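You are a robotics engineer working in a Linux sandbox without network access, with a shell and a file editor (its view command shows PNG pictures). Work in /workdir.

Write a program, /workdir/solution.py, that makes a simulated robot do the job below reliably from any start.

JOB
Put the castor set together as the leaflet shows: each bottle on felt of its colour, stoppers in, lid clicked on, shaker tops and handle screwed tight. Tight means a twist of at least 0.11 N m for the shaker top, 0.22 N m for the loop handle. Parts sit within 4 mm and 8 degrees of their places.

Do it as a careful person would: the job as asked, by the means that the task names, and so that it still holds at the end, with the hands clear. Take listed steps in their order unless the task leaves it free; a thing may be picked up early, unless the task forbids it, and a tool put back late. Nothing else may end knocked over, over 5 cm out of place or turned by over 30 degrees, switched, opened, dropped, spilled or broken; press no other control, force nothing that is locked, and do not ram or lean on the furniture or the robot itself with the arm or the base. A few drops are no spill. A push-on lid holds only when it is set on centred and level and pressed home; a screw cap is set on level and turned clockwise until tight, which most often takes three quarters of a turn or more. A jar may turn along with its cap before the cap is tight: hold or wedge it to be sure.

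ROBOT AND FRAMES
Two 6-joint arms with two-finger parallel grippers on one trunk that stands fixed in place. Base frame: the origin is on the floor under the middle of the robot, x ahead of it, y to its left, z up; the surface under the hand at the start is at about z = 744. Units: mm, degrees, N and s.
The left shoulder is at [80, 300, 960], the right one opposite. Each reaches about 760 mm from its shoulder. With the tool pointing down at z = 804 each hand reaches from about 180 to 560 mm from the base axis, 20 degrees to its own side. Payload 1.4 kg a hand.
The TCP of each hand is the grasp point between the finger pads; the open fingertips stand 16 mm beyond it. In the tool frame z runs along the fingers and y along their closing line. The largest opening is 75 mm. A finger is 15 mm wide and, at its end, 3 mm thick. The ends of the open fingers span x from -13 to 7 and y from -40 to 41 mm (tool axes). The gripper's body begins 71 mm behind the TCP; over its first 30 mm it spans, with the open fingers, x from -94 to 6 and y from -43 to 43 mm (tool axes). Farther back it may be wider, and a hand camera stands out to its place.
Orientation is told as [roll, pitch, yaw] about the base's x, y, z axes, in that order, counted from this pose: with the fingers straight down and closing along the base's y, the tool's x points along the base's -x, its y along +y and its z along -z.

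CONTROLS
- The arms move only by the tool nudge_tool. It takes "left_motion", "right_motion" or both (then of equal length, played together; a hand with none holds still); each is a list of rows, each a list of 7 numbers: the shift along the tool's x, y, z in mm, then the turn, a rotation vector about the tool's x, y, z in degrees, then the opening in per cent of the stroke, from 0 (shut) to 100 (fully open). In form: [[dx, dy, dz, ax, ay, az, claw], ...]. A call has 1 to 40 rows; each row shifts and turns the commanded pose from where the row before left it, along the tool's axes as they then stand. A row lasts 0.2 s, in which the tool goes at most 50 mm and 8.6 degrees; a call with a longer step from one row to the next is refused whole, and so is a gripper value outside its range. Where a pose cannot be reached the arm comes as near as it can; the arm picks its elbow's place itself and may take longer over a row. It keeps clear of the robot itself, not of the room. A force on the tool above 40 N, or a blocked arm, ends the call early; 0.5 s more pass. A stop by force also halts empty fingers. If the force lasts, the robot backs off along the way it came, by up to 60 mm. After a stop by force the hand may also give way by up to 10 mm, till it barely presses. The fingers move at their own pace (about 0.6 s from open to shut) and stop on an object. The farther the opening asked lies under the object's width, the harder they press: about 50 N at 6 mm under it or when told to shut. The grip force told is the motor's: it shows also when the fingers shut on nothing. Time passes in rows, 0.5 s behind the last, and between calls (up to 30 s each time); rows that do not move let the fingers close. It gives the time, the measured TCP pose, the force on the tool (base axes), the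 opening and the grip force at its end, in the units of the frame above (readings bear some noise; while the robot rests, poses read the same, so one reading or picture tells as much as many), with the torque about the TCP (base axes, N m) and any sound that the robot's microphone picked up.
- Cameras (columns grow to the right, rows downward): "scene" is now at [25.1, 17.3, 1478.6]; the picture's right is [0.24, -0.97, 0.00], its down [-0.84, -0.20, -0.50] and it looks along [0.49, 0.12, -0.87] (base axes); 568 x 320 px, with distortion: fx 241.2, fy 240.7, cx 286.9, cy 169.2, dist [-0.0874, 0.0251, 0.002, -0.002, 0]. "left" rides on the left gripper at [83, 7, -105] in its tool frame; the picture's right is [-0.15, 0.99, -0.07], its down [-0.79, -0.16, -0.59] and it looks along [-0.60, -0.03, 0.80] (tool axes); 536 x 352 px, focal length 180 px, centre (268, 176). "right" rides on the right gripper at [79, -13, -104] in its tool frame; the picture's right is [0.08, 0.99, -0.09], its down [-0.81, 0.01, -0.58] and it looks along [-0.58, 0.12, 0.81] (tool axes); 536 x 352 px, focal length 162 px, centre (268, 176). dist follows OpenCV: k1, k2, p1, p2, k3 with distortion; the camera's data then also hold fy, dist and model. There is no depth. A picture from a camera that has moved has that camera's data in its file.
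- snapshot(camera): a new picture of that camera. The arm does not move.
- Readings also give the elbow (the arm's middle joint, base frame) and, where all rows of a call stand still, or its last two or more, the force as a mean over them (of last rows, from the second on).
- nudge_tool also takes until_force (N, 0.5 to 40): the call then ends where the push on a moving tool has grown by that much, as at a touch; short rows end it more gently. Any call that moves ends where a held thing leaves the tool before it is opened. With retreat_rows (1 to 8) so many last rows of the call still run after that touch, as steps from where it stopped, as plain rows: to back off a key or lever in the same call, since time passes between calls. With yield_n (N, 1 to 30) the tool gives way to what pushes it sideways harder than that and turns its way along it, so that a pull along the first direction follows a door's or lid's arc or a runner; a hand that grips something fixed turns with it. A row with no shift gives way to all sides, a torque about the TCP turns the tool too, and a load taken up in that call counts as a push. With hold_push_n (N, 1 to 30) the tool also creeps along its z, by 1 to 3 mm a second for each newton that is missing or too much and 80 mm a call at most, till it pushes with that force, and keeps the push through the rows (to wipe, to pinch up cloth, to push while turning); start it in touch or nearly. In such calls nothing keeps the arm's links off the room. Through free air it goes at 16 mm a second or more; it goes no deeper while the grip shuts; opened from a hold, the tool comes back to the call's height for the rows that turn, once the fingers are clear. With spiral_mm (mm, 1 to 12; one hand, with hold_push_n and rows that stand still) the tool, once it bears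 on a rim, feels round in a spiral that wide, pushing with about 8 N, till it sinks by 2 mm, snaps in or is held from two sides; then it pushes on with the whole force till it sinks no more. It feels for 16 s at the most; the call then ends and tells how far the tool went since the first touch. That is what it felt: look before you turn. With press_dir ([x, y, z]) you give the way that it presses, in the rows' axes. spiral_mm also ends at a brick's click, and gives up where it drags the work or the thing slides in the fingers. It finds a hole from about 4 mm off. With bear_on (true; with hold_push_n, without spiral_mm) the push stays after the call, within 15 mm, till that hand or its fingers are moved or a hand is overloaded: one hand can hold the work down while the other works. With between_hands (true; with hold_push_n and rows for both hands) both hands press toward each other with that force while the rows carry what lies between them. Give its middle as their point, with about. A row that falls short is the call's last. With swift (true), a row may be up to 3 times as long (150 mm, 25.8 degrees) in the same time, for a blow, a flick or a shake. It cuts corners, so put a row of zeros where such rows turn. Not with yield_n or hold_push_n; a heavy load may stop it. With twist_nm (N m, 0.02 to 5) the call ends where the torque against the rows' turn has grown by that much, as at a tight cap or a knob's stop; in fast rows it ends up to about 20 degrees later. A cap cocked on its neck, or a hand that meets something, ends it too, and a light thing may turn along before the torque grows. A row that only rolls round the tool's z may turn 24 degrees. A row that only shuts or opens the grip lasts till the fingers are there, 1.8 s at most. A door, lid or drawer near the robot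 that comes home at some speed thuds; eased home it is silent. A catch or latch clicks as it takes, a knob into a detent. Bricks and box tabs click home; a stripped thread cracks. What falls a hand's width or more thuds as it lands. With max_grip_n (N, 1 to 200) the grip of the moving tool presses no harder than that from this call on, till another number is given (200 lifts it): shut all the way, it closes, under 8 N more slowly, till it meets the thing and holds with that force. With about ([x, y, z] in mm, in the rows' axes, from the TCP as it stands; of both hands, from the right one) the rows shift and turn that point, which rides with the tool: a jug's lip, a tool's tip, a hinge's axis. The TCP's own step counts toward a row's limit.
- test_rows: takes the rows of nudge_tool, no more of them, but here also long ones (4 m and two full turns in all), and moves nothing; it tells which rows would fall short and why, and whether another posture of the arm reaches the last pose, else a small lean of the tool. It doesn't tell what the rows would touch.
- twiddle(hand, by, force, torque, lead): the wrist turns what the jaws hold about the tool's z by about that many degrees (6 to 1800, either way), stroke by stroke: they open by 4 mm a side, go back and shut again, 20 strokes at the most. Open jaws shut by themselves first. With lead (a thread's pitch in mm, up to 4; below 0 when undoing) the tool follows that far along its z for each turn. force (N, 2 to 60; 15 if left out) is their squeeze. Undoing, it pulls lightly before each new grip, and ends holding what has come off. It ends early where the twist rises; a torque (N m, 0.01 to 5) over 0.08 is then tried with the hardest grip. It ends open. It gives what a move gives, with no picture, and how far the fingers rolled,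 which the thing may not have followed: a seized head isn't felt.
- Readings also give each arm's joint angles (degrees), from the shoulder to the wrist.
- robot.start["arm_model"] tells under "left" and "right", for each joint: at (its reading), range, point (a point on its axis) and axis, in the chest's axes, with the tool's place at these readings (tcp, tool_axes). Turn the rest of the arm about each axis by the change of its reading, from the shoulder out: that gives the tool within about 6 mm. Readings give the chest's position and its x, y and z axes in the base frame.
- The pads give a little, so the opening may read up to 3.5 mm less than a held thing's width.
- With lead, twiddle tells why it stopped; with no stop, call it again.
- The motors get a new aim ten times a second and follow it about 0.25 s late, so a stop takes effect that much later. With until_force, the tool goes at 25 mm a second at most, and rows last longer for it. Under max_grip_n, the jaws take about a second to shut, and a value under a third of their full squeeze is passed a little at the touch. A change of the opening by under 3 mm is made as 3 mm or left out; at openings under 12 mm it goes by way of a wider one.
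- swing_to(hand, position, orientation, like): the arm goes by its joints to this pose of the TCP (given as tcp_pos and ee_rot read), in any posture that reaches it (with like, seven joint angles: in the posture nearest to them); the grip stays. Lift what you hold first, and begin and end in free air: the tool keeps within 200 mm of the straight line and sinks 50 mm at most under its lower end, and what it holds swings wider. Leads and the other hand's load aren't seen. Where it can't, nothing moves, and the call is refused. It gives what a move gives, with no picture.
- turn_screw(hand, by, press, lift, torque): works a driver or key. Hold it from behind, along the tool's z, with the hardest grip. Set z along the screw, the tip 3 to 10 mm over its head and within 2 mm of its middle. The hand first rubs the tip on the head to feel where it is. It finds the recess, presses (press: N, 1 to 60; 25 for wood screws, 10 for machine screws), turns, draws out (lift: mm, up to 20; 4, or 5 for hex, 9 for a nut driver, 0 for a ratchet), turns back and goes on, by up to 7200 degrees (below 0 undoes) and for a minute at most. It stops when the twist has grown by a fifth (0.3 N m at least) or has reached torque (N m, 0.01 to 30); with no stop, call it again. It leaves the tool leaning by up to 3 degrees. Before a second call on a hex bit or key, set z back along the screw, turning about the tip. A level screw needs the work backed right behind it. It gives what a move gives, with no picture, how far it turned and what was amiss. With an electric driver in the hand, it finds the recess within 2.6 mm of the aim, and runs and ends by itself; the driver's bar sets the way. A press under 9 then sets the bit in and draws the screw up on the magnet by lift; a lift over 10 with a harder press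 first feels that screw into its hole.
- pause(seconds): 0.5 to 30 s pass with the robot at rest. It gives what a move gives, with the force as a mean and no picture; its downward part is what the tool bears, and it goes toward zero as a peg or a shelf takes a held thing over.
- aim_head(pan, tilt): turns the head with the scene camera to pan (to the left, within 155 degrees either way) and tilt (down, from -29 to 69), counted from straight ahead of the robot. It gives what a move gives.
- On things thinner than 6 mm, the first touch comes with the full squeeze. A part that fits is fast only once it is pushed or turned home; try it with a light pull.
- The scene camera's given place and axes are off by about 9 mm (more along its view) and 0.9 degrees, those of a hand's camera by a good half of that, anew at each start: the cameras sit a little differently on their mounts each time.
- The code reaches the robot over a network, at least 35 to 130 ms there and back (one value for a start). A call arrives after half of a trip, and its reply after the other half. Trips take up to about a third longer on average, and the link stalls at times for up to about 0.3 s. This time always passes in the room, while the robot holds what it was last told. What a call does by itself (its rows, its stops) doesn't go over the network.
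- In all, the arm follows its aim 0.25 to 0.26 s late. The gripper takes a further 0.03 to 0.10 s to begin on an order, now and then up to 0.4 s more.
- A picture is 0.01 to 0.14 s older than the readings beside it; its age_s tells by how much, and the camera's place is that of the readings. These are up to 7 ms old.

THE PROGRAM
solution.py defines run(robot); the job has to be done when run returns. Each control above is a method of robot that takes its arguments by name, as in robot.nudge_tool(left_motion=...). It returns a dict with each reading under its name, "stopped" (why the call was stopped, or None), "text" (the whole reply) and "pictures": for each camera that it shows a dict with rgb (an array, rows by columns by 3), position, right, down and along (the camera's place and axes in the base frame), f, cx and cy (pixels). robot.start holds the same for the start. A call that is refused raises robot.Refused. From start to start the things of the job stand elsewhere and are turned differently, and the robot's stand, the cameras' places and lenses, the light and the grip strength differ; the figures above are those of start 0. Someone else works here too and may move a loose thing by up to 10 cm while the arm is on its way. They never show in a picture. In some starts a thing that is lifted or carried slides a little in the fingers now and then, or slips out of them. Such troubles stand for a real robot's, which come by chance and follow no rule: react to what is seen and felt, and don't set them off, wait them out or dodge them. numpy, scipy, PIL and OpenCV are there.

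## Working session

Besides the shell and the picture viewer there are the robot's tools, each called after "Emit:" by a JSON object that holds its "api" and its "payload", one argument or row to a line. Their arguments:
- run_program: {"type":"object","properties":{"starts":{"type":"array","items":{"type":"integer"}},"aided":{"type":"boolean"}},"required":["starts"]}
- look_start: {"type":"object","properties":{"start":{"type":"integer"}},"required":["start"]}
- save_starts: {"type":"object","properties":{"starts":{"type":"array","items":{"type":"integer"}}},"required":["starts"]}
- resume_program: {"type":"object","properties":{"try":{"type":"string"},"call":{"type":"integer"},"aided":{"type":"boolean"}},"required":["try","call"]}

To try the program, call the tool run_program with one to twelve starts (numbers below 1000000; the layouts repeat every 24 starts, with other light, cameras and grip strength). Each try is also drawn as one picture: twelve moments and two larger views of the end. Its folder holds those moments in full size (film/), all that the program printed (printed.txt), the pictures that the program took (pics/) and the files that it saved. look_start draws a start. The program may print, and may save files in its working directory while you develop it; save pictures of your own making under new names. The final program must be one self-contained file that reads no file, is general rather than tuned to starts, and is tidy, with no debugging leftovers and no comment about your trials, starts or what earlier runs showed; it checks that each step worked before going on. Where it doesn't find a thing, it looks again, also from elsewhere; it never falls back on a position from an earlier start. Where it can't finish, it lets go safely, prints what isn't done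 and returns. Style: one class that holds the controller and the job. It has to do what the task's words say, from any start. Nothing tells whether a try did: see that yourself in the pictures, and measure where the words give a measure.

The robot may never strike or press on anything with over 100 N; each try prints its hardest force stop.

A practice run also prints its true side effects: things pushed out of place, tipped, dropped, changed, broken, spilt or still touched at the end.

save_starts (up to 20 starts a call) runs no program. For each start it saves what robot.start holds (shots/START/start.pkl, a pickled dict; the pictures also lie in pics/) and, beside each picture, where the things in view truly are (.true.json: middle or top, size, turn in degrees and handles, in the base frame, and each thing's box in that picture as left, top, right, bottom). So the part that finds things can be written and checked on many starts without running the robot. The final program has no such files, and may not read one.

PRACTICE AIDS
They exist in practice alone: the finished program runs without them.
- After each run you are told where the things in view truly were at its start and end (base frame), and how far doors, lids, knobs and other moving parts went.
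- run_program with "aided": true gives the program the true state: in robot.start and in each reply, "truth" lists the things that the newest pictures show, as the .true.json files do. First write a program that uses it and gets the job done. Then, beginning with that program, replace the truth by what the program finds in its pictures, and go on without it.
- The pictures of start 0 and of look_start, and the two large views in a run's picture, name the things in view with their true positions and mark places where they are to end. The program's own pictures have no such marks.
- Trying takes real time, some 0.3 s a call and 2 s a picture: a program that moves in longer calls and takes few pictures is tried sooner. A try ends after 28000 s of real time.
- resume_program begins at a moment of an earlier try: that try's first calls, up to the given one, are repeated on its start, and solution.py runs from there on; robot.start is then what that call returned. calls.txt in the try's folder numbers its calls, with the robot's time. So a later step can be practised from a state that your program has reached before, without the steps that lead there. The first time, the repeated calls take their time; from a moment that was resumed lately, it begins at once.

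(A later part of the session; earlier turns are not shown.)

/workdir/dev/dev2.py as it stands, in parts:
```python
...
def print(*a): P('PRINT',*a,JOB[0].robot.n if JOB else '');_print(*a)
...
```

Emit:
{"api": "run_program", "payload": {
  "starts": [144,145,148,149,151,153,154,156,157,160,163,164]
}}

```text
start 144: the program ran to its end; ended at 2712 s after 1271 calls; force stops 0; side effects: none; picture: runs/043_start144/film.png
truly, at the start (base frame, mm): castor stand middle [485.0, 175.0, 788.0], turned 105.0 degrees; bottle frame middle [377.0, -186.0, 759.0], turned 10.0 degrees; red vinegar bottle middle [384.0, 407.0, 800.0], turned 62.0 degrees; yellow oil bottle middle [278.0, 338.0, 800.0], turned -9.0 degrees; green pepper shaker middle [431.0, 451.0, 792.0], turned 131.0 degrees; white salt shaker middle [252.0, 416.0, 792.0], turned 66.0 degrees; blue mustard jar middle [616.0, 405.0, 788.0], turned -3.0 degrees; glass stopper middle [642.0, -122.0, 767.0], turned 47.0 degrees; glass stopper middle [503.0, -217.0, 767.0], turned -47.0 degrees; shaker top middle [411.0, -61.0, 756.0], turned 122.0 degrees; shaker top middle [324.0, -51.0, 756.0], turned -51.0 degrees; mustard lid middle [336.0, 132.0, 761.0], turned -24.0 degrees; loop handle middle [619.0, -1.0, 755.0], turned -53.0 degrees; stopper holder middle [605.0, -198.0, 759.0], turned -52.0 degrees
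truly, at the end (base frame, mm): castor stand middle [484.0, 176.0, 788.0], turned 105.0 degrees; bottle frame middle [487.0, 171.0, 808.0], turned 34.0 degrees; red vinegar bottle middle [446.0, 129.0, 817.0], turned 27.0 degrees; yellow oil bottle middle [430.0, 197.0, 817.0], turned -36.0 degrees; green pepper shaker middle [487.0, 234.0, 809.0], turned 37.0 degrees; white salt shaker middle [516.0, 126.0, 809.0], turned -131.0 degrees; blue mustard jar middle [542.0, 192.0, 805.0], turned -37.0 degrees; glass stopper middle [430.0, 198.0, 880.0], turned 78.0 degrees; glass stopper middle [446.0, 130.0, 880.0], turned -16.0 degrees; shaker top middle [516.0, 126.0, 860.0], turned 31.0 degrees; shaker top middle [487.0, 234.0, 860.0], turned -85.0 degrees; mustard lid middle [542.0, 192.0, 856.0], turned -6.0 degrees; loop handle middle [484.0, 176.0, 898.0], turned 139.0 degrees
The castor set is assembled.

start 145: the program ran to its end; ended at 2972 s after 1376 calls; force stops 0; side effects: none; picture: runs/043_start145/film.png
truly, at the start (base frame, mm): castor stand middle [584.0, -9.0, 790.0], turned -17.0 degrees; bottle frame middle [514.0, -273.0, 761.0], turned -74.0 degrees; red vinegar bottle middle [728.0, 247.0, 801.0], turned 9.0 degrees; yellow oil bottle middle [324.0, 214.0, 801.0], turned 44.0 degrees; green pepper shaker middle [321.0, 326.0, 794.0], turned -20.0 degrees; white salt shaker middle [561.0, 222.0, 794.0], turned 68.0 degrees; blue mustard jar middle [511.0, 325.0, 790.0], turned -105.0 degrees; glass stopper middle [371.0, -183.0, 769.0], turned 2.0 degrees; glass stopper middle [561.0, -386.0, 769.0], turned 85.0 degrees; shaker top middle [432.0, 283.0, 758.0], turned -23.0 degrees; shaker top middle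 [363.0, -73.0, 758.0], turned -168.0 degrees; mustard lid middle [663.0, 224.0, 764.0], turned 117.0 degrees; loop handle middle [738.0, -215.0, 757.0], turned 11.0 degrees
truly, at the end (base frame, mm): castor stand middle [583.0, -9.0, 790.0], turned -17.0 degrees; bottle frame middle [581.0, -15.0, 810.0], turned -18.0 degrees; red vinegar bottle middle [564.0, 47.0, 818.0], turned -1.0 degrees; yellow oil bottle middle [630.0, 26.0, 818.0], turned 81.0 degrees; green pepper shaker middle [630.0, -43.0, 811.0], turned -164.0 degrees; white salt shaker middle [524.0, -11.0, 811.0], turned -38.0 degrees; blue mustard jar middle [566.0, -65.0, 807.0], turned -155.0 degrees; glass stopper middle [564.0, 47.0, 881.0], turned 35.0 degrees; glass stopper middle [631.0, 27.0, 881.0], turned 139.0 degrees; shaker top middle [524.0, -11.0, 861.0], turned 15.0 degrees; shaker top middle [630.0, -43.0, 861.0], turned -111.0 degrees; mustard lid middle [566.0, -65.0, 857.0], turned 91.0 degrees; loop handle middle [583.0, -9.0, 898.0], turned -90.0 degrees
Trying again: the frame is not where it was.
Trying again: the frame has slipped out of the fingers.
Trying again: the yellow bottle has slipped out of the fingers.
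Trying again: the handle is not where it was.
Trying again: the handle is not where it was.
The castor set is assembled.

start 148: the program ran to its end; ended at 2668 s after 1233 calls; force stops 0; side effects: none; picture: runs/043_start148/film.png
truly, at the start (base frame, mm): castor stand middle [457.0, 10.0, 779.0], turned -108.0 degrees; bottle frame middle [344.0, -222.0, 749.0], turned 82.0 degrees; red vinegar bottle middle [469.0, 209.0, 791.0], turned -149.0 degrees; yellow oil bottle middle [355.0, 98.0, 791.0], turned 76.0 degrees; green pepper shaker middle [359.0, 269.0, 783.0], turned 55.0 degrees; white salt shaker middle [647.0, 283.0, 783.0], turned -48.0 degrees; blue mustard jar middle [567.0, 279.0, 779.0], turned -55.0 degrees; glass stopper middle [464.0, -351.0, 758.0], turned -142.0 degrees; glass stopper middle [574.0, -275.0, 758.0], turned 49.0 degrees; shaker top middle [320.0, 12.0, 747.0], turned 66.0 degrees; shaker top middle [609.0, 467.0, 747.0], turned -10.0 degrees; mustard lid middle [440.0, 413.0, 752.0], turned -116.0 degrees; loop handle middle [563.0, -161.0, 750.0], turned 99.0 degrees; stopper holder middle [496.0, -220.0, 749.0], turned -90.0 degrees
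truly, at the end (base frame, mm): castor stand middle [457.0, 10.0, 779.0], turned -108.0 degrees; bottle frame middle [462.0, 12.0, 799.0], turned 108.0 degrees; red vinegar bottle middle [513.0, 28.0, 808.0], turned -173.0 degrees; yellow oil bottle middle [491.0, -38.0, 808.0], turned 52.0 degrees; green pepper shaker middle [421.0, -37.0, 800.0], turned -43.0 degrees; white salt shaker middle [456.0, 69.0, 800.0], turned -117.0 degrees; blue mustard jar middle [400.0, 29.0, 796.0], turned -95.0 degrees; glass stopper middle [513.0, 28.0, 872.0], turned -120.0 degrees; glass stopper middle [491.0, -37.0, 872.0], turned 86.0 degrees; shaker top middle [421.0, -37.0, 851.0], turned 75.0 degrees; shaker top middle [456.0, 69.0, 851.0], turned -47.0 degrees; mustard lid middle [400.0, 29.0, 847.0], turned -172.0 degrees; loop handle middle [457.0, 10.0, 889.0], turned 138.0 degrees
The castor set is assembled.

start 149: the program ran to its end; ended at 2971 s after 1386 calls; force stops 0; side effects: none; picture: runs/043_start149/film.png
truly, at the start (base frame, mm): castor stand middle [573.0, 48.0, 776.0], turned 173.0 degrees; bottle frame middle [339.0, -133.0, 747.0], turned -111.0 degrees; red vinegar bottle middle [414.0, 320.0, 787.0], turned 109.0 degrees; yellow oil bottle middle [574.0, 240.0, 787.0], turned 180.0 degrees; green pepper shaker middle [580.0, 483.0, 780.0], turned 161.0 degrees; white salt shaker middle [349.0, 150.0, 780.0], turned 17.0 degrees; blue mustard jar middle [511.0, 263.0, 775.0], turned 85.0 degrees; glass stopper middle [568.0, -330.0, 755.0], turned -48.0 degrees; glass stopper middle [461.0, -178.0, 755.0], turned -169.0 degrees; shaker top middle [391.0, 34.0, 744.0], turned 15.0 degrees; shaker top middle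 [377.0, 417.0, 744.0], turned 27.0 degrees; mustard lid middle [331.0, 205.0, 749.0], turned 68.0 degrees; loop handle middle [601.0, -190.0, 745.0], turned -34.0 degrees; stopper holder middle [528.0, -219.0, 747.0], turned -98.0 degrees
truly, at the end (base frame, mm): castor stand middle [572.0, 48.0, 776.0], turned 173.0 degrees; bottle frame middle [568.0, 44.0, 796.0], turned -43.0 degrees; red vinegar bottle middle [599.0, -4.0, 804.0], turned 80.0 degrees; yellow oil bottle middle [532.0, 6.0, 804.0], turned 151.0 degrees; green pepper shaker middle [519.0, 74.0, 797.0], turned 64.0 degrees; white salt shaker middle [629.0, 58.0, 797.0], turned -24.0 degrees; blue mustard jar middle [580.0, 107.0, 792.0], turned 69.0 degrees; glass stopper middle [600.0, -4.0, 867.0], turned -29.0 degrees; glass stopper middle [531.0, 6.0, 867.0], turned -149.0 degrees; shaker top middle [519.0, 74.0, 846.0], turned -56.0 degrees; shaker top middle [629.0, 58.0, 846.0], turned -134.0 degrees; mustard lid middle [580.0, 107.0, 843.0], turned 105.0 degrees; loop handle middle [572.0, 48.0, 884.0], turned 69.0 degrees
Trying again: the handle is not where it was.
The castor set is assembled.

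start 151: the program ran to its end; ended at 2872 s after 1329 calls; force stops 0; side effects: none; picture: runs/043_start151/film.png
truly, at the start (base frame, mm): castor stand middle [474.0, 142.0, 790.0], turned 100.0 degrees; bottle frame middle [479.0, -206.0, 763.0], turned 25.0 degrees; red vinegar bottle middle [603.0, 169.0, 800.0], turned 108.0 degrees; yellow oil bottle middle [479.0, 373.0, 800.0], turned 139.0 degrees; green pepper shaker middle [544.0, 308.0, 793.0], turned -124.0 degrees; white salt shaker middle [663.0, 102.0, 793.0], turned 92.0 degrees; blue mustard jar middle [491.0, 447.0, 789.0], turned -91.0 degrees; glass stopper middle [563.0, -76.0, 771.0], turned -56.0 degrees; glass stopper middle [694.0, -181.0, 771.0], turned 112.0 degrees; shaker top middle [571.0, 364.0, 761.0], turned -180.0 degrees; shaker top middle [391.0, 387.0, 761.0], turned -169.0 degrees; mustard lid middle [406.0, 267.0, 766.0], turned -3.0 degrees; loop handle middle [517.0, 15.0, 760.0], turned 62.0 degrees
truly, at the end (base frame, mm): castor stand middle [473.0, 141.0, 790.0], turned 100.0 degrees; bottle frame middle [475.0, 137.0, 808.0], turned 28.0 degrees; red vinegar bottle middle [436.0, 104.0, 815.0], turned 97.0 degrees; yellow oil bottle middle [426.0, 164.0, 815.0], turned 99.0 degrees; green pepper shaker middle [481.0, 193.0, 809.0], turned 25.0 degrees; white salt shaker middle [498.0, 94.0, 809.0], turned 172.0 degrees; blue mustard jar middle [525.0, 150.0, 805.0], turned -116.0 degrees; glass stopper middle [426.0, 164.0, 872.0], turned -46.0 degrees; glass stopper middle [436.0, 104.0, 872.0], turned 140.0 degrees; shaker top middle [498.0, 94.0, 854.0], turned 34.0 degrees; shaker top middle [481.0, 193.0, 854.0], turned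 88.0 degrees; mustard lid middle [525.0, 150.0, 850.0], turned -20.0 degrees; loop handle middle [473.0, 141.0, 888.0], turned -64.0 degrees
Trying again: the top 2 is not where it was.
The castor set is assembled.

start 153: the program ran to its end; ended at 2946 s after 1398 calls; force stops 0; side effects: none; picture: runs/043_start153/film.png
truly, at the start (base frame, mm): castor stand middle [524.0, 71.0, 784.0], turned -99.0 degrees; bottle frame middle [406.0, -130.0, 756.0], turned -143.0 degrees; red vinegar bottle middle [669.0, 371.0, 795.0], turned 84.0 degrees; yellow oil bottle middle [496.0, 464.0, 795.0], turned -164.0 degrees; green pepper shaker middle [331.0, 102.0, 787.0], turned 66.0 degrees; white salt shaker middle [661.0, 292.0, 787.0], turned 50.0 degrees; blue mustard jar middle [395.0, 180.0, 783.0], turned 99.0 degrees; glass stopper middle [667.0, 76.0, 764.0], turned -52.0 degrees; glass stopper middle [663.0, 26.0, 764.0], turned -15.0 degrees; shaker top middle [385.0, 32.0, 753.0], turned -43.0 degrees; shaker top middle [391.0, 384.0, 753.0], turned 28.0 degrees; mustard lid middle [575.0, 252.0, 758.0], turned 105.0 degrees; loop handle middle [628.0, -316.0, 752.0], turned -31.0 degrees; stopper holder middle [564.0, -258.0, 756.0], turned -111.0 degrees
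truly, at the end (base frame, mm): castor stand middle [523.0, 71.0, 784.0], turned -100.0 degrees; bottle frame middle [518.0, 72.0, 803.0], turned -100.0 degrees; red vinegar bottle middle [574.0, 96.0, 811.0], turned 63.0 degrees; yellow oil bottle middle [563.0, 31.0, 811.0], turned 153.0 degrees; green pepper shaker middle [498.0, 22.0, 804.0], turned 8.0 degrees; white salt shaker middle [514.0, 126.0, 804.0], turned -46.0 degrees; blue mustard jar middle [468.0, 80.0, 800.0], turned 83.0 degrees; glass stopper middle [574.0, 96.0, 871.0], turned -52.0 degrees; glass stopper middle [564.0, 31.0, 872.0], turned -47.0 degrees; shaker top middle [498.0, 22.0, 851.0], turned -134.0 degrees; shaker top middle [514.0, 126.0, 851.0], turned -118.0 degrees; mustard lid middle [468.0, 80.0, 848.0], turned 75.0 degrees; loop handle middle [523.0, 71.0, 888.0], turned -82.0 degrees
The castor set is assembled.

start 154: the program ran to its end; ended at 2571 s after 1182 calls; force stops 0; side effects: none; picture: runs/043_start154/film.png
truly, at the start (base frame, mm): castor stand middle [394.0, 204.0, 781.0], turned -165.0 degrees; bottle frame middle [405.0, -44.0, 754.0], turned -79.0 degrees; red vinegar bottle middle [347.0, 432.0, 792.0], turned -154.0 degrees; yellow oil bottle middle [619.0, 469.0, 792.0], turned 7.0 degrees; green pepper shaker middle [554.0, 220.0, 785.0], turned 61.0 degrees; white salt shaker middle [581.0, 296.0, 785.0], turned 42.0 degrees; blue mustard jar middle [408.0, 601.0, 781.0], turned -81.0 degrees; glass stopper middle [565.0, 150.0, 762.0], turned -106.0 degrees; glass stopper middle [678.0, 62.0, 762.0], turned -78.0 degrees; shaker top middle [262.0, 352.0, 752.0], turned 164.0 degrees; shaker top middle [298.0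, 608.0, 752.0], turned 88.0 degrees; mustard lid middle [288.0, 413.0, 756.0], turned 46.0 degrees; loop handle middle [460.0, -170.0, 750.0], turned -13.0 degrees; stopper holder middle [631.0, -38.0, 754.0], turned -20.0 degrees
truly, at the end (base frame, mm): castor stand middle [394.0, 205.0, 781.0], turned -165.0 degrees; bottle frame middle [392.0, 200.0, 800.0], turned -21.0 degrees; red vinegar bottle middle [436.0, 170.0, 808.0], turned 152.0 degrees; yellow oil bottle middle [374.0, 154.0, 808.0], turned -30.0 degrees; green pepper shaker middle [339.0, 209.0, 801.0], turned -41.0 degrees; white salt shaker middle [440.0, 235.0, 801.0], turned -69.0 degrees; blue mustard jar middle [379.0, 258.0, 797.0], turned -141.0 degrees; glass stopper middle [374.0, 154.0, 867.0], turned -80.0 degrees; glass stopper middle [436.0, 171.0, 867.0], turned -84.0 degrees; shaker top middle [339.0, 209.0, 848.0], turned 51.0 degrees; shaker top middle [440.0, 235.0, 848.0], turned -17.0 degrees; mustard lid middle [379.0, 258.0, 844.0], turned -19.0 degrees; loop handle middle [394.0, 205.0, 883.0], turned -66.0 degrees
The castor set is assembled.

start 156: the program ran to its end; ended at 2834 s after 1315 calls; force stops 0; side effects: none; picture: runs/043_start156/film.png
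truly, at the start (base frame, mm): castor stand middle [493.0, -60.0, 784.0], turned -103.0 degrees; bottle frame middle [330.0, -247.0, 755.0], turned 106.0 degrees; red vinegar bottle middle [698.0, 186.0, 795.0], turned 163.0 degrees; yellow oil bottle middle [572.0, 266.0, 795.0], turned 63.0 degrees; green pepper shaker middle [367.0, 36.0, 787.0], turned 152.0 degrees; white salt shaker middle [654.0, -38.0, 787.0], turned -7.0 degrees; blue mustard jar middle [449.0, 385.0, 783.0], turned 18.0 degrees; glass stopper middle [452.0, -282.0, 764.0], turned 75.0 degrees; glass stopper middle [641.0, -92.0, 764.0], turned -153.0 degrees; shaker top middle [426.0, 145.0, 753.0], turned 38.0 degrees; shaker top middle [505.0, 223.0, 753.0], turned -169.0 degrees; mustard lid middle [623.0, 178.0, 758.0], turned 76.0 degrees; loop handle middle [550.0, -394.0, 764.0], turned 41.0 degrees; stopper holder middle [525.0, -335.0, 755.0], turned -97.0 degrees
truly, at the end (base frame, mm): castor stand middle [493.0, -60.0, 784.0], turned -103.0 degrees; bottle frame middle [492.0, -54.0, 803.0], turned -176.0 degrees; red vinegar bottle middle [545.0, -38.0, 811.0], turned 143.0 degrees; yellow oil bottle middle [529.0, -103.0, 811.0], turned 33.0 degrees; green pepper shaker middle [463.0, -108.0, 804.0], turned 41.0 degrees; white salt shaker middle [489.0, -2.0, 804.0], turned -77.0 degrees; blue mustard jar middle [437.0, -46.0, 800.0], turned -48.0 degrees; glass stopper middle [545.0, -38.0, 872.0], turned 100.0 degrees; glass stopper middle [529.0, -103.0, 872.0], turned -158.0 degrees; shaker top middle [463.0, -108.0, 852.0], turned 85.0 degrees; shaker top middle [489.0, -2.0, 852.0], turned -105.0 degrees; mustard lid middle [437.0, -46.0, 849.0], turned 41.0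 degrees; loop handle middle [493.0, -60.0, 889.0], turned -88.0 degrees
Trying again: the top 1 is not where it was.
Trying again: the lid has slipped out of the fingers.
The castor set is assembled.

start 157: the program ran to its end; ended at 3228 s after 1440 calls; force stops 0; side effects: none; picture: runs/043_start157/film.png
truly, at the start (base frame, mm): castor stand middle [457.0, 62.0, 772.0], turned -102.0 degrees; bottle frame middle [367.0, -260.0, 746.0], turned 43.0 degrees; red vinegar bottle middle [312.0, 426.0, 782.0], turned 173.0 degrees; yellow oil bottle middle [553.0, 188.0, 782.0], turned 177.0 degrees; green pepper shaker middle [316.0, 257.0, 775.0], turned 30.0 degrees; white salt shaker middle [564.0, 425.0, 775.0], turned -153.0 degrees; blue mustard jar middle [523.0, 235.0, 771.0], turned -47.0 degrees; glass stopper middle [610.0, 92.0, 753.0], turned 23.0 degrees; glass stopper middle [622.0, -181.0, 753.0], turned 72.0 degrees; shaker top middle [631.0, 274.0, 744.0], turned -119.0 degrees; shaker top middle [313.0, 77.0, 744.0], turned -32.0 degrees; mustard lid middle [452.0, 259.0, 748.0], turned -8.0 degrees; loop handle middle [602.0, -256.0, 746.0], turned 122.0 degrees; stopper holder middle [559.0, -201.0, 746.0], turned -93.0 degrees; leaflet middle [279.0, 878.0, 865.0], turned 178.0 degrees
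truly, at the end (base frame, mm): castor stand middle [457.0, 63.0, 772.0], turned -103.0 degrees; bottle frame middle [460.0, 59.0, 789.0], turned 41.0 degrees; red vinegar bottle middle [504.0, 83.0, 797.0], turned 94.0 degrees; yellow oil bottle middle [491.0, 24.0, 797.0], turned 158.0 degrees; green pepper shaker middle [431.0, 18.0, 790.0], turned -161.0 degrees; white salt shaker middle [452.0, 114.0, 790.0], turned -1.0 degrees; blue mustard jar middle [406.0, 75.0, 786.0], turned -68.0 degrees; glass stopper middle [504.0, 83.0, 853.0], turned 18.0 degrees; glass stopper middle [491.0, 24.0, 853.0], turned 97.0 degrees; shaker top middle [452.0, 114.0, 835.0], turned -90.0 degrees; shaker top middle [431.0, 18.0, 835.0], turned 31.0 degrees; mustard lid middle [406.0, 75.0, 831.0], turned -42.0 degrees; loop handle middle [457.0, 63.0, 868.0], turned -78.0 degrees
Trying again: the handle is not where it was.
The castor set is assembled.

start 160: the program ran to its end; ended at 2672 s after 1215 calls; force stops 0; side effects: none; picture: runs/043_start160/film.png
truly, at the start (base frame, mm): castor stand middle [424.0, 189.0, 776.0], turned -119.0 degrees; bottle frame middle [425.0, -224.0, 746.0], turned -60.0 degrees; red vinegar bottle middle [380.0, 344.0, 787.0], turned -170.0 degrees; yellow oil bottle middle [251.0, 417.0, 787.0], turned 18.0 degrees; green pepper shaker middle [598.0, 348.0, 780.0], turned 19.0 degrees; white salt shaker middle [413.0, 448.0, 780.0], turned 97.0 degrees; blue mustard jar middle [258.0, 326.0, 775.0], turned -66.0 degrees; glass stopper middle [564.0, -153.0, 768.0], turned 54.0 degrees; glass stopper middle [602.0, 194.0, 755.0], turned 43.0 degrees; shaker top middle [345.0, 505.0, 744.0], turned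 72.0 degrees; shaker top middle [415.0, 549.0, 744.0], turned 84.0 degrees; mustard lid middle [592.0, 285.0, 749.0], turned 7.0 degrees; loop handle middle [677.0, -42.0, 742.0], turned -105.0 degrees; stopper holder middle [578.0, -89.0, 746.0], turned -79.0 degrees
truly, at the end (base frame, mm): castor stand middle [424.0, 190.0, 776.0], turned -119.0 degrees; bottle frame middle [419.0, 186.0, 796.0], turned -47.0 degrees; red vinegar bottle middle [482.0, 197.0, 805.0], turned 155.0 degrees; yellow oil bottle middle [448.0, 136.0, 805.0], turned -32.0 degrees; green pepper shaker middle [380.0, 150.0, 797.0], turned -53.0 degrees; white salt shaker middle [434.0, 249.0, 797.0], turned -14.0 degrees; blue mustard jar middle [371.0, 218.0, 793.0], turned -102.0 degrees; glass stopper middle [482.0, 197.0, 868.0], turned 79.0 degrees; glass stopper middle [447.0, 136.0, 868.0], turned 54.0 degrees; shaker top middle [434.0, 249.0, 848.0], turned -154.0 degrees; shaker top middle [380.0, 150.0, 848.0], turned -144.0 degrees; mustard lid middle [371.0, 218.0, 844.0], turned -13.0 degrees; loop handle middle [424.0, 190.0, 886.0], turned 77.0 degrees
Trying again: the handle is not where it was.
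The castor set is assembled.

start 163: the program ran to its end; ended at 2845 s after 1308 calls; force stops 0; side effects: none; picture: runs/043_start163/film.png
truly, at the start (base frame, mm): castor stand middle [476.0, 50.0, 788.0], turned -97.0 degrees; bottle frame middle [371.0, -216.0, 761.0], turned -62.0 degrees; red vinegar bottle middle [545.0, 176.0, 799.0], turned 176.0 degrees; yellow oil bottle middle [598.0, 12.0, 799.0], turned 3.0 degrees; green pepper shaker middle [268.0, 250.0, 792.0], turned -81.0 degrees; white salt shaker middle [611.0, 103.0, 792.0], turned 161.0 degrees; blue mustard jar middle [337.0, 364.0, 788.0], turned 3.0 degrees; glass stopper middle [525.0, -190.0, 781.0], turned -21.0 degrees; glass stopper middle [486.0, -258.0, 769.0], turned -138.0 degrees; shaker top middle [331.0, -72.0, 759.0], turned -85.0 degrees; shaker top middle [280.0, 179.0, 759.0], turned 91.0 degrees; mustard lid middle [330.0, 109.0, 763.0], turned -170.0 degrees; loop handle middle [658.0, -135.0, 757.0], turned -63.0 degrees; stopper holder middle [557.0, -213.0, 761.0], turned -78.0 degrees
truly, at the end (base frame, mm): castor stand middle [476.0, 50.0, 788.0], turned -98.0 degrees; bottle frame middle [473.0, 45.0, 807.0], turned -26.0 degrees; red vinegar bottle middle [524.0, 76.0, 815.0], turned 162.0 degrees; yellow oil bottle middle [514.0, 12.0, 815.0], turned 6.0 degrees; green pepper shaker middle [451.0, 0.0, 808.0], turned -107.0 degrees; white salt shaker middle [465.0, 104.0, 808.0], turned -7.0 degrees; blue mustard jar middle [421.0, 58.0, 804.0], turned -44.0 degrees; glass stopper middle [524.0, 76.0, 873.0], turned -6.0 degrees; glass stopper middle [514.0, 13.0, 874.0], turned -105.0 degrees; shaker top middle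 [451.0, 0.0, 854.0], turned 24.0 degrees; shaker top middle [465.0, 104.0, 854.0], turned 132.0 degrees; mustard lid middle [421.0, 58.0, 851.0], turned -134.0 degrees; loop handle middle [476.0, 50.0, 890.0], turned 38.0 degrees
Trying again: the yellow bottle has slipped out of the fingers.
Trying again: the lid is not where it was.
The castor set is assembled.

start 164: the program ran to its end; ended at 2999 s after 1478 calls; force stops 0; side effects: none; picture: runs/043_start164/film.png
truly, at the start (base frame, mm): castor stand middle [484.0, -133.0, 778.0], turned -99.0 degrees; bottle frame middle [684.0, -325.0, 750.0], turned -91.0 degrees; red vinegar bottle middle [557.0, 293.0, 788.0], turned -18.0 degrees; yellow oil bottle middle [713.0, 96.0, 788.0], turned 136.0 degrees; green pepper shaker middle [525.0, 78.0, 781.0], turned 102.0 degrees; white salt shaker middle [688.0, 204.0, 781.0], turned 18.0 degrees; blue mustard jar middle [485.0, 193.0, 777.0], turned 161.0 degrees; glass stopper middle [702.0, -120.0, 758.0], turned -137.0 degrees; glass stopper middle [531.0, -455.0, 758.0], turned -128.0 degrees; shaker top middle [464.0, 273.0, 748.0], turned 55.0 degrees; shaker top middle [733.0, 305.0, 748.0], turned 144.0 degrees; mustard lid middle [440.0, 43.0, 753.0], turned -44.0 degrees; loop handle middle [389.0, -354.0, 751.0], turned -126.0 degrees; stopper holder middle [456.0, -347.0, 750.0], turned 56.0 degrees; leaflet middle [460.0, 785.0, 869.0], turned 173.0 degrees
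truly, at the end (base frame, mm): castor stand middle [484.0, -133.0, 777.0], turned -99.0 degrees; bottle frame middle [478.0, -133.0, 796.0], turned -99.0 degrees; red vinegar bottle middle [532.0, -108.0, 804.0], turned -63.0 degrees; yellow oil bottle middle [522.0, -172.0, 804.0], turned 105.0 degrees; green pepper shaker middle [458.0, -182.0, 797.0], turned 25.0 degrees; white salt shaker middle [476.0, -81.0, 797.0], turned -127.0 degrees; blue mustard jar middle [429.0, -125.0, 793.0], turned 130.0 degrees; glass stopper middle [531.0, -108.0, 862.0], turned -137.0 degrees; glass stopper middle [521.0, -172.0, 862.0], turned -98.0 degrees; shaker top middle [458.0, -182.0, 843.0], turned 23.0 degrees; shaker top middle [476.0, -81.0, 843.0], turned 40.0 degrees; mustard lid middle [429.0, -125.0, 840.0], turned -58.0 degrees; loop handle middle [484.0, -133.0, 878.0], turned 112.0 degrees
The castor set is assembled.
```

```bash
cd /workdir; cp solution.py /tmp/solution_043.py; cp -r src /tmp/src_043; cp solution.py dev/solution_043.py.bak; ls runs/043_start144; tail -3 runs/043_start144/calls.txt | cut -c1-200; cat tr.py | head -20
cat > dev/chk.py <<'E'
import numpy as np,sys
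for line in sys.stdin:
    v=np.array(line.split(),float);k,st,yaw=int(v[0]),v[1:4],v[4];P=v[5:].reshape(-1,3);red,yel,gre,whi,blu=P[:5];caps=P[5:10];h=P[10]
    s=np.mean([np.hypot(*(b-st)[:2]) for b in P[:5]])/55;o=[]
    for i,(b,dz) in enumerate(((yel,59),(red,59),(whi,46.8),(blu,47.3),(gre,46.8))):
        a=np.radians(yaw+54+72*i);c=caps[np.argmin([np.hypot(*(c-b)[:2]) for c in caps])]
        o.append('%s %.1f %.1f/%+.1f'%('yrwbg'[i],np.hypot(*((b-st)[:2]-55*s*np.array([np.cos(a),np.sin(a)]))),np.hypot(*(c-b)[:2]),c[2]-b[2]-dz*s))
    print(k,'s%.2f'%s,' | '.join(o),'| h %.1f/%+.1f'%(np.hypot(*(h-st)[:2]),h[2]-st[2]-102*s))
E
python3 dev/chk.py <<'E'
144 484 176 788 105 446 129 817 430 197 817 487 234 809 516 126 809 542 192 805 430 198 880 446 130 880 516 126 860 487 234 860 542 192 856 484 176 898
145 583 -9 790 -17 564 47 818 630 26 818 630 -43 811 524 -11 811 566 -65 807 564 47 881 631 27 881 524 -11 861 630 -43 861 566 -65 857 583 -9 898
148 457 10 779 -108 513 28 808 491 -38 808 421 -37 800 456 69 800 400 29 796 513 28 872 491 -37 872 421 -37 851 456 69 851 400 29 847 457 10 889
149 572 48 776 173 599 -4 804 532 6 804 519 74 797 629 58 797 580 107 792 600 -4 867 531 6 867 519 74 846 629 58 846 580 107 843 572 48 884
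151 473 141 790 100 436 104 815 426 164 815 481 193 809 498 94 809 525 150 805 426 164 872 436 104 872 498 94 854 481 193 854 525 150 850 473 141 888
153 523 71 784 -100 574 96 811 563 31 811 498 22 804 514 126 804 468 80 800 574 96 871 564 31 872 498 22 851 514 126 851 468 80 848 523 71 888
154 394 205 781 -165 436 170 808 374 154 808 339 209 801 440 235 801 379 258 797 374 154 867 436 171 867 339 209 848 440 235 848 379 258 844 394 205 883
156 493 -60 784 -103 545 -38 811 529 -103 811 463 -108 804 489 -2 804 437 -46 800 545 -38 872 529 -103 872 463 -108 852 489 -2 852 437 -46 849 493 -60 889
157 457 63 772 -103 504 83 797 491 24 797 431 18 790 452 114 790 406 75 786 504 83 853 491 24 853 452 114 835 431 18 835 406 75 831 457 63 868
160 424 190 776 -119 482 197 805 448 136 805 380 150 797 434 249 797 371 218 793 482 197 868 447 136 868 434 249 848 380 150 848 371 218 844 424 190 886
163 476 50 788 -98 524 76 815 514 12 815 451 0 808 465 104 808 421 58 804 524 76 873 514 13 874 451 0 854 465 104 854 421 58 851 476 50 890
164 484 -133 777 -99 532 -108 804 522 -172 804 458 -182 797 476 -81 797 429 -125 793 531 -108 862 521 -172 862 458 -182 843 476 -81 843 429 -125 840 484 -133 878
E
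```

```text
calls.txt
film
film.png
pics
printed.txt
solution.py
1269 2703.5 s nudge_tool
1270 2703.6 s snapshot
1271 2711.7 s nudge_tool
import json,glob,pickle,numpy as np
def truth(s):
    out=[]
    for c in ['scene','left','right']:
        for t in json.load(open(f'/workdir/shots/{s}/pics/000_{c}.true.json'))['things']:
            if not any(o['name']==t['name'] and o['centre']==t['centre'] for o in out): out.append(t)
    return out
if __name__=='__main__':
  names=['castor stand','bottle frame','loop handle','stopper holder','glass stopper']
  for n in names:
    print(n)
    for s in range(28 if n!='loop handle' else 40):
        print(s,' | '.join(f"{list(map(int,t['centre']))} {list(map(int,t['size']))} y{t['yaw']:.0f} t{t['tilt']} {list(map(int,t['foot_top_z']))}" for t in truth(s) if t['name']==n).replace(', ',','))
144 s1.08 y 1.3 1.0/-0.5 | r 1.2 1.0/-0.5 | w 0.4 0.0/+0.6 | b 1.1 0.0/+0.1 | g 1.1 0.0/+0.6 | h 0.0/+0.2
145 s1.07 y 0.3 1.4/+0.1 | r 0.5 0.0/+0.1 | w 1.0 0.0/+0.1 | b 0.2 0.0/-0.4 | g 1.1 0.0/+0.1 | h 0.0/-0.8
148 s1.08 y 0.8 1.0/+0.5 | r 0.4 0.0/+0.5 | w 1.0 0.0/+0.6 | b 1.0 0.0/+0.1 | g 1.5 0.0/+0.6 | h 0.0/+0.2
149 s1.07 y 0.9 1.0/+0.1 | r 1.6 1.0/+0.1 | w 1.3 0.0/-0.9 | b 1.2 0.0/+0.6 | g 1.2 0.0/-0.9 | h 0.0/-0.7
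151 s0.96 y 0.3 0.0/+0.5 | r 1.0 0.0/+0.5 | w 0.6 0.0/+0.2 | b 0.2 0.0/-0.3 | g 0.7 0.0/+0.2 | h 0.0/+0.4
153 s1.02 y 1.2 1.0/+1.0 | r 0.8 0.0/-0.0 | w 1.3 0.0/-0.6 | b 0.7 0.0/-0.1 | g 1.3 0.0/-0.6 | h 0.0/+0.2
154 s1.00 y 0.4 0.0/+0.1 | r 0.8 1.0/+0.1 | w 0.1 0.0/+0.3 | b 0.8 0.0/-0.2 | g 1.1 0.0/+0.3 | h 0.0/+0.1
156 s1.04 y 1.4 0.0/-0.1 | r 0.5 0.0/-0.1 | w 1.6 0.0/-0.5 | b 1.3 0.0/-0.0 | g 1.1 0.0/-0.5 | h 0.0/-0.7
157 s0.94 y 0.1 0.0/+0.6 | r 0.6 0.0/+0.6 | w 0.7 0.0/+1.0 | b 0.7 0.0/+0.6 | g 0.9 0.0/+1.0 | h 0.0/+0.1
160 s1.08 y 1.1 1.0/-0.7 | r 0.9 0.0/-0.7 | w 1.5 0.0/+0.5 | b 1.3 0.0/-0.0 | g 0.8 0.0/+0.5 | h 0.0/-0.1
163 s1.00 y 1.6 1.0/+0.0 | r 0.6 0.0/-1.0 | w 1.5 0.0/-0.8 | b 0.7 0.0/-0.3 | g 1.1 0.0/-0.8 | h 0.0/+0.0
164 s0.99 y 0.7 1.0/-0.4 | r 0.6 1.0/-0.4 | w 1.9 0.0/-0.3 | b 1.3 0.0/+0.2 | g 1.4 0.0/-0.3 | h 0.0/+0.0
```

View /workdir/runs/043_start145/film.png

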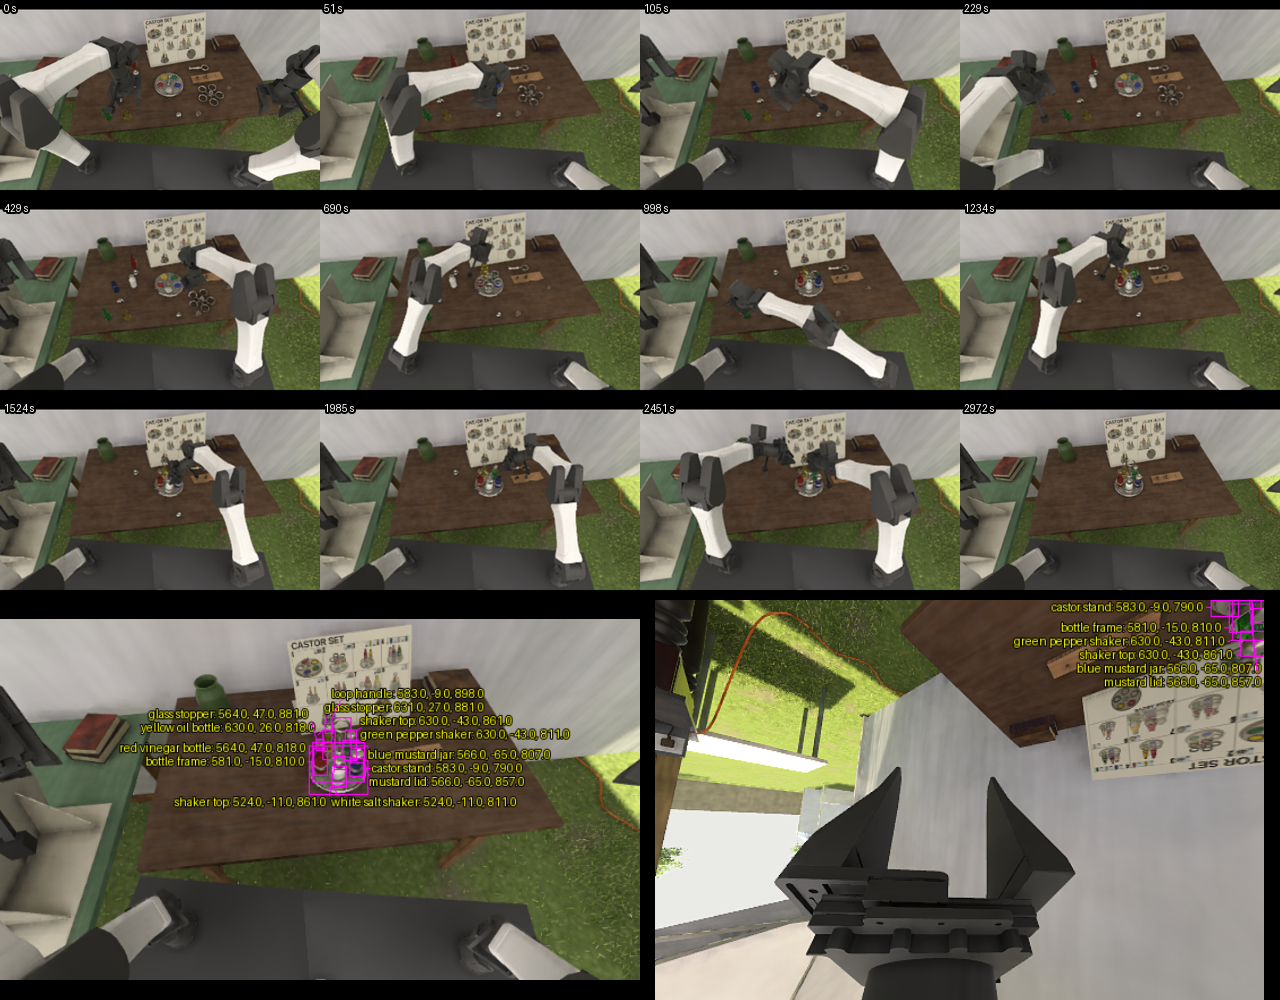

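```bash
cd /workdir; for d in runs/041_*; do echo $d; grep -B2 '^  =>' $d/log.txt | grep stroke | cut -c9-110 | sed 's/e-t.*\] //' | paste - - | cut -c1-170; done
```

```text
runs/041_start50
 616 l 10 202 o30 11 4 6 11 10 11 8 9 7 rel 171 t0 y-9	 636 l 10 202 o30 11 9 10 24 26 23 19 32 26 28 rel 74 t1 y-164
 762 l 20 188 o30 11 9 10 9 12 8 12 6 6 rel -28 t0 y-44	 779 l 20 188 o29 7 12 5 16 27 30 34 rel -136 t1 y-177
 1131 l 30 90 o6 11 9 9 12 10 12 8 11 rel -2 t0 y-92	 1149 r 50 98 o6 15 13 11 24 34 45 54 rel -56 t0 y-146
runs/041_start51
 670 l 10 218 o33 7 6 11 9 7 10 6 11 32 27 24 rel -25 t0 y57	 682 l 10 218 o33 36 rel -24 t1 y48
 867 l 10 188 o33 8 8 10 7 9 8 21 18 19 22 rel -101 t0 y166	 880 l 10 188 o33 24 36 rel -108 t0 y146
 1314 l 40 90 o54 13 13 14 9 10 12 10 8 rel -68 t0 y-169	 1324 l 40 90 o6 49 rel -76 t0 y-177
runs/041_start54
 688 l 30 150 o30 7 10 9 11 19 25 22 25 rel -79 t0 y69	 701 l 30 142 o30 28 28 32 rel -78 t0 y37
 903 l 30 142 o30 8 10 8 21 23 23 24 28 26 rel 149 t0 y94	 914 l 40 142 o30 33 rel 149 t0 y83
 1329 r 60 90 o49 10 13 13 10 12 9 11 11 rel 7 t0 y-106	 1346 r 60 90 o6 15 13 10 9 9 34 37 49 rel -64 t0 y-177
runs/041_start56
 728 r 30 112 o30 15 11 12 8 8 rel -44 t1 y171	 743 r 30 112 o30 17 28 22 28 34 rel -79 t0 y92
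 930 r 20 158 o29 7 11 11 15 25 28 24 24 25 rel 162 t0 y-144	 941 r 20 150 o29 32 rel 162 t0 y-154
 1331 r 40 90 o49 10 12 8 13 13 11 10 41 rel -103 t0 y62	 1342 r 40 90 o6 45 55 rel -108 t0 y57
runs/041_start59
 648 l 10 210 o29 11 8 8 10 12 20 18 23 21 17 26 22 18 rel 124 t1 y-169	 662 l 10 218 o29 31 28 24 27 rel 124 t1 y148
 818 r 10 210 o28 10 8 11 13 11 16 21 20 14 27 17 rel 111 t0 y-169	 841 r 10 218 o28 20 23 30 18 14 14 23 28 24 23 27 28 31 rel 110 t0 y12
 1209 r 40 90 o5 14 12 11 15 13 12 15 37 rel -119 t0 y167	 1220 r 40 98 o46 45 55 rel -125 t0 y161
runs/041_start62
 674 l 10 210 o31 6 8 14 17 19 18 22 25 26 23 23 21 24 28 rel -166 t0 y-14	 686 l 10 218 o31 38 rel -166 t0 y-23
 830 l 10 202 o31 6 8 6 7 8 8 7 7 6 rel 43 t1 y94	 848 l 20 195 o31 7 10 8 13 23 32 30 30 rel -69 t0 y-49
 1277 l 20 98 o51 11 8 13 8 12 6 6 6 6 rel -2 t0 y-174	 1288 l 20 90 o6 44 57 rel -14 t0 y174
runs/041_start63
 672 l 40 142 o28 6 11 8 8 18 22 17 rel 109 t1 y-37	 687 l 40 142 o28 20 28 26 24 31 rel 109 t1 y-91
 840 l 30 150 o28 13 9 14 7 10 21 23 21 rel -80 t1 y-73	 854 l 30 150 o28 27 19 27 28 28 rel -82 t0 y-127
 1263 r 60 90 o46 13 10 12 13 13 12 11 10 rel 22 t0 y-111	 1277 r 60 90 o5 10 10 8 18 48 rel -32 t0 y-165
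runs/041_start65
 669 l 10 210 o32 7 10 5 8 9 9 7 11 25 23 rel 59 t0 y144	 689 l 10 210 o32 24 15 12 24 18 16 31 21 26 27 rel 48 t0 y11
 842 l 10 210 o32 7 7 8 5 7 8 11 11 8 11 rel -108 t1 y54	 860 l 10 210 o32 23 13 24 16 31 27 22 30 rel -133 t0 y-45
 1179 r 50 90 o6 12 15 7 16 9 9 13 13 rel 89 t0 y-17	 1198 r 50 90 o52 9 11 12 16 11 14 38 53 rel 7 t0 y-99
runs/041_start66
 715 l 30 142 o31 9 11 11 12 9 9 6 rel -84 t0 y153	 729 l 30 142 o32 9 24 28 30 30 rel -136 t0 y76
 885 r 10 210 o31 11 11 10 6 7 12 15 27 19 37 15 rel -102 t0 y-31	 899 r 10 210 o31 26 18 39 27 rel -101 t1 y-74
 1329 r 40 90 o51 10 15 14 16 12 15 12 10 rel -16 t0 y-117	 1345 r 40 90 o6 12 12 15 14 16 19 51 rel -92 t0 y167
runs/041_start69
 639 r 10 210 o33 6 8 5 7 8 8 7 9 5 5 rel 79 t0 y129	 655 r 10 210 o33 10 7 22 24 31 38 rel 7 t0 y30
 784 r 10 210 o33 9 5 6 6 6 8 7 9 3 6 rel 164 t0 y131	 800 r 20 195 o33 2 14 26 28 28 37 rel 96 t0 y31
 1146 r 30 90 o54 12 9 13 10 11 11 10 9 rel -28 t0 y-136	 1164 r 30 90 o6 11 6 8 10 8 10 23 33 52 rel -111 t0 y141
runs/041_start70
 613 l 10 210 o32 12 9 9 11 11 7 4 5 5 6 rel -7 t0 y-171	 627 l 10 210 o32 18 27 32 33 rel -48 t0 y124
 784 l 20 128 o32 12 10 9 3 8 7 rel 73 t0 y-55	 803 l 20 128 o32 9 7 5 7 27 31 36 rel -40 t1 y179
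 1254 l 40 90 o6 10 12 12 13 12 9 10 6 rel 108 t0 y100	 1271 l 40 90 o53 9 11 10 10 4 10 37 57 rel 26 t0 y18
runs/041_start71
 664 l 10 210 o33 7 5 10 6 7 8 7 5 7 9 rel -61 t0 y-162	 683 l 10 225 o33 9 6 11 9 15 27 28 32 32 rel 173 t1 y31
 811 l 10 210 o33 9 10 10 10 9 12 9 8 10 12 rel 90 t1 y69	 832 l 10 202 o33 7 7 7 6 7 20 19 21 28 26 31 rel -52 t0 y-120
 1157 l 20 90 o6 13 10 10 12 14 10 12 8 rel -121 t0 y-95	 1174 l 20 98 o54 10 15 9 12 7 8 19 66 rel 151 t0 y177
```

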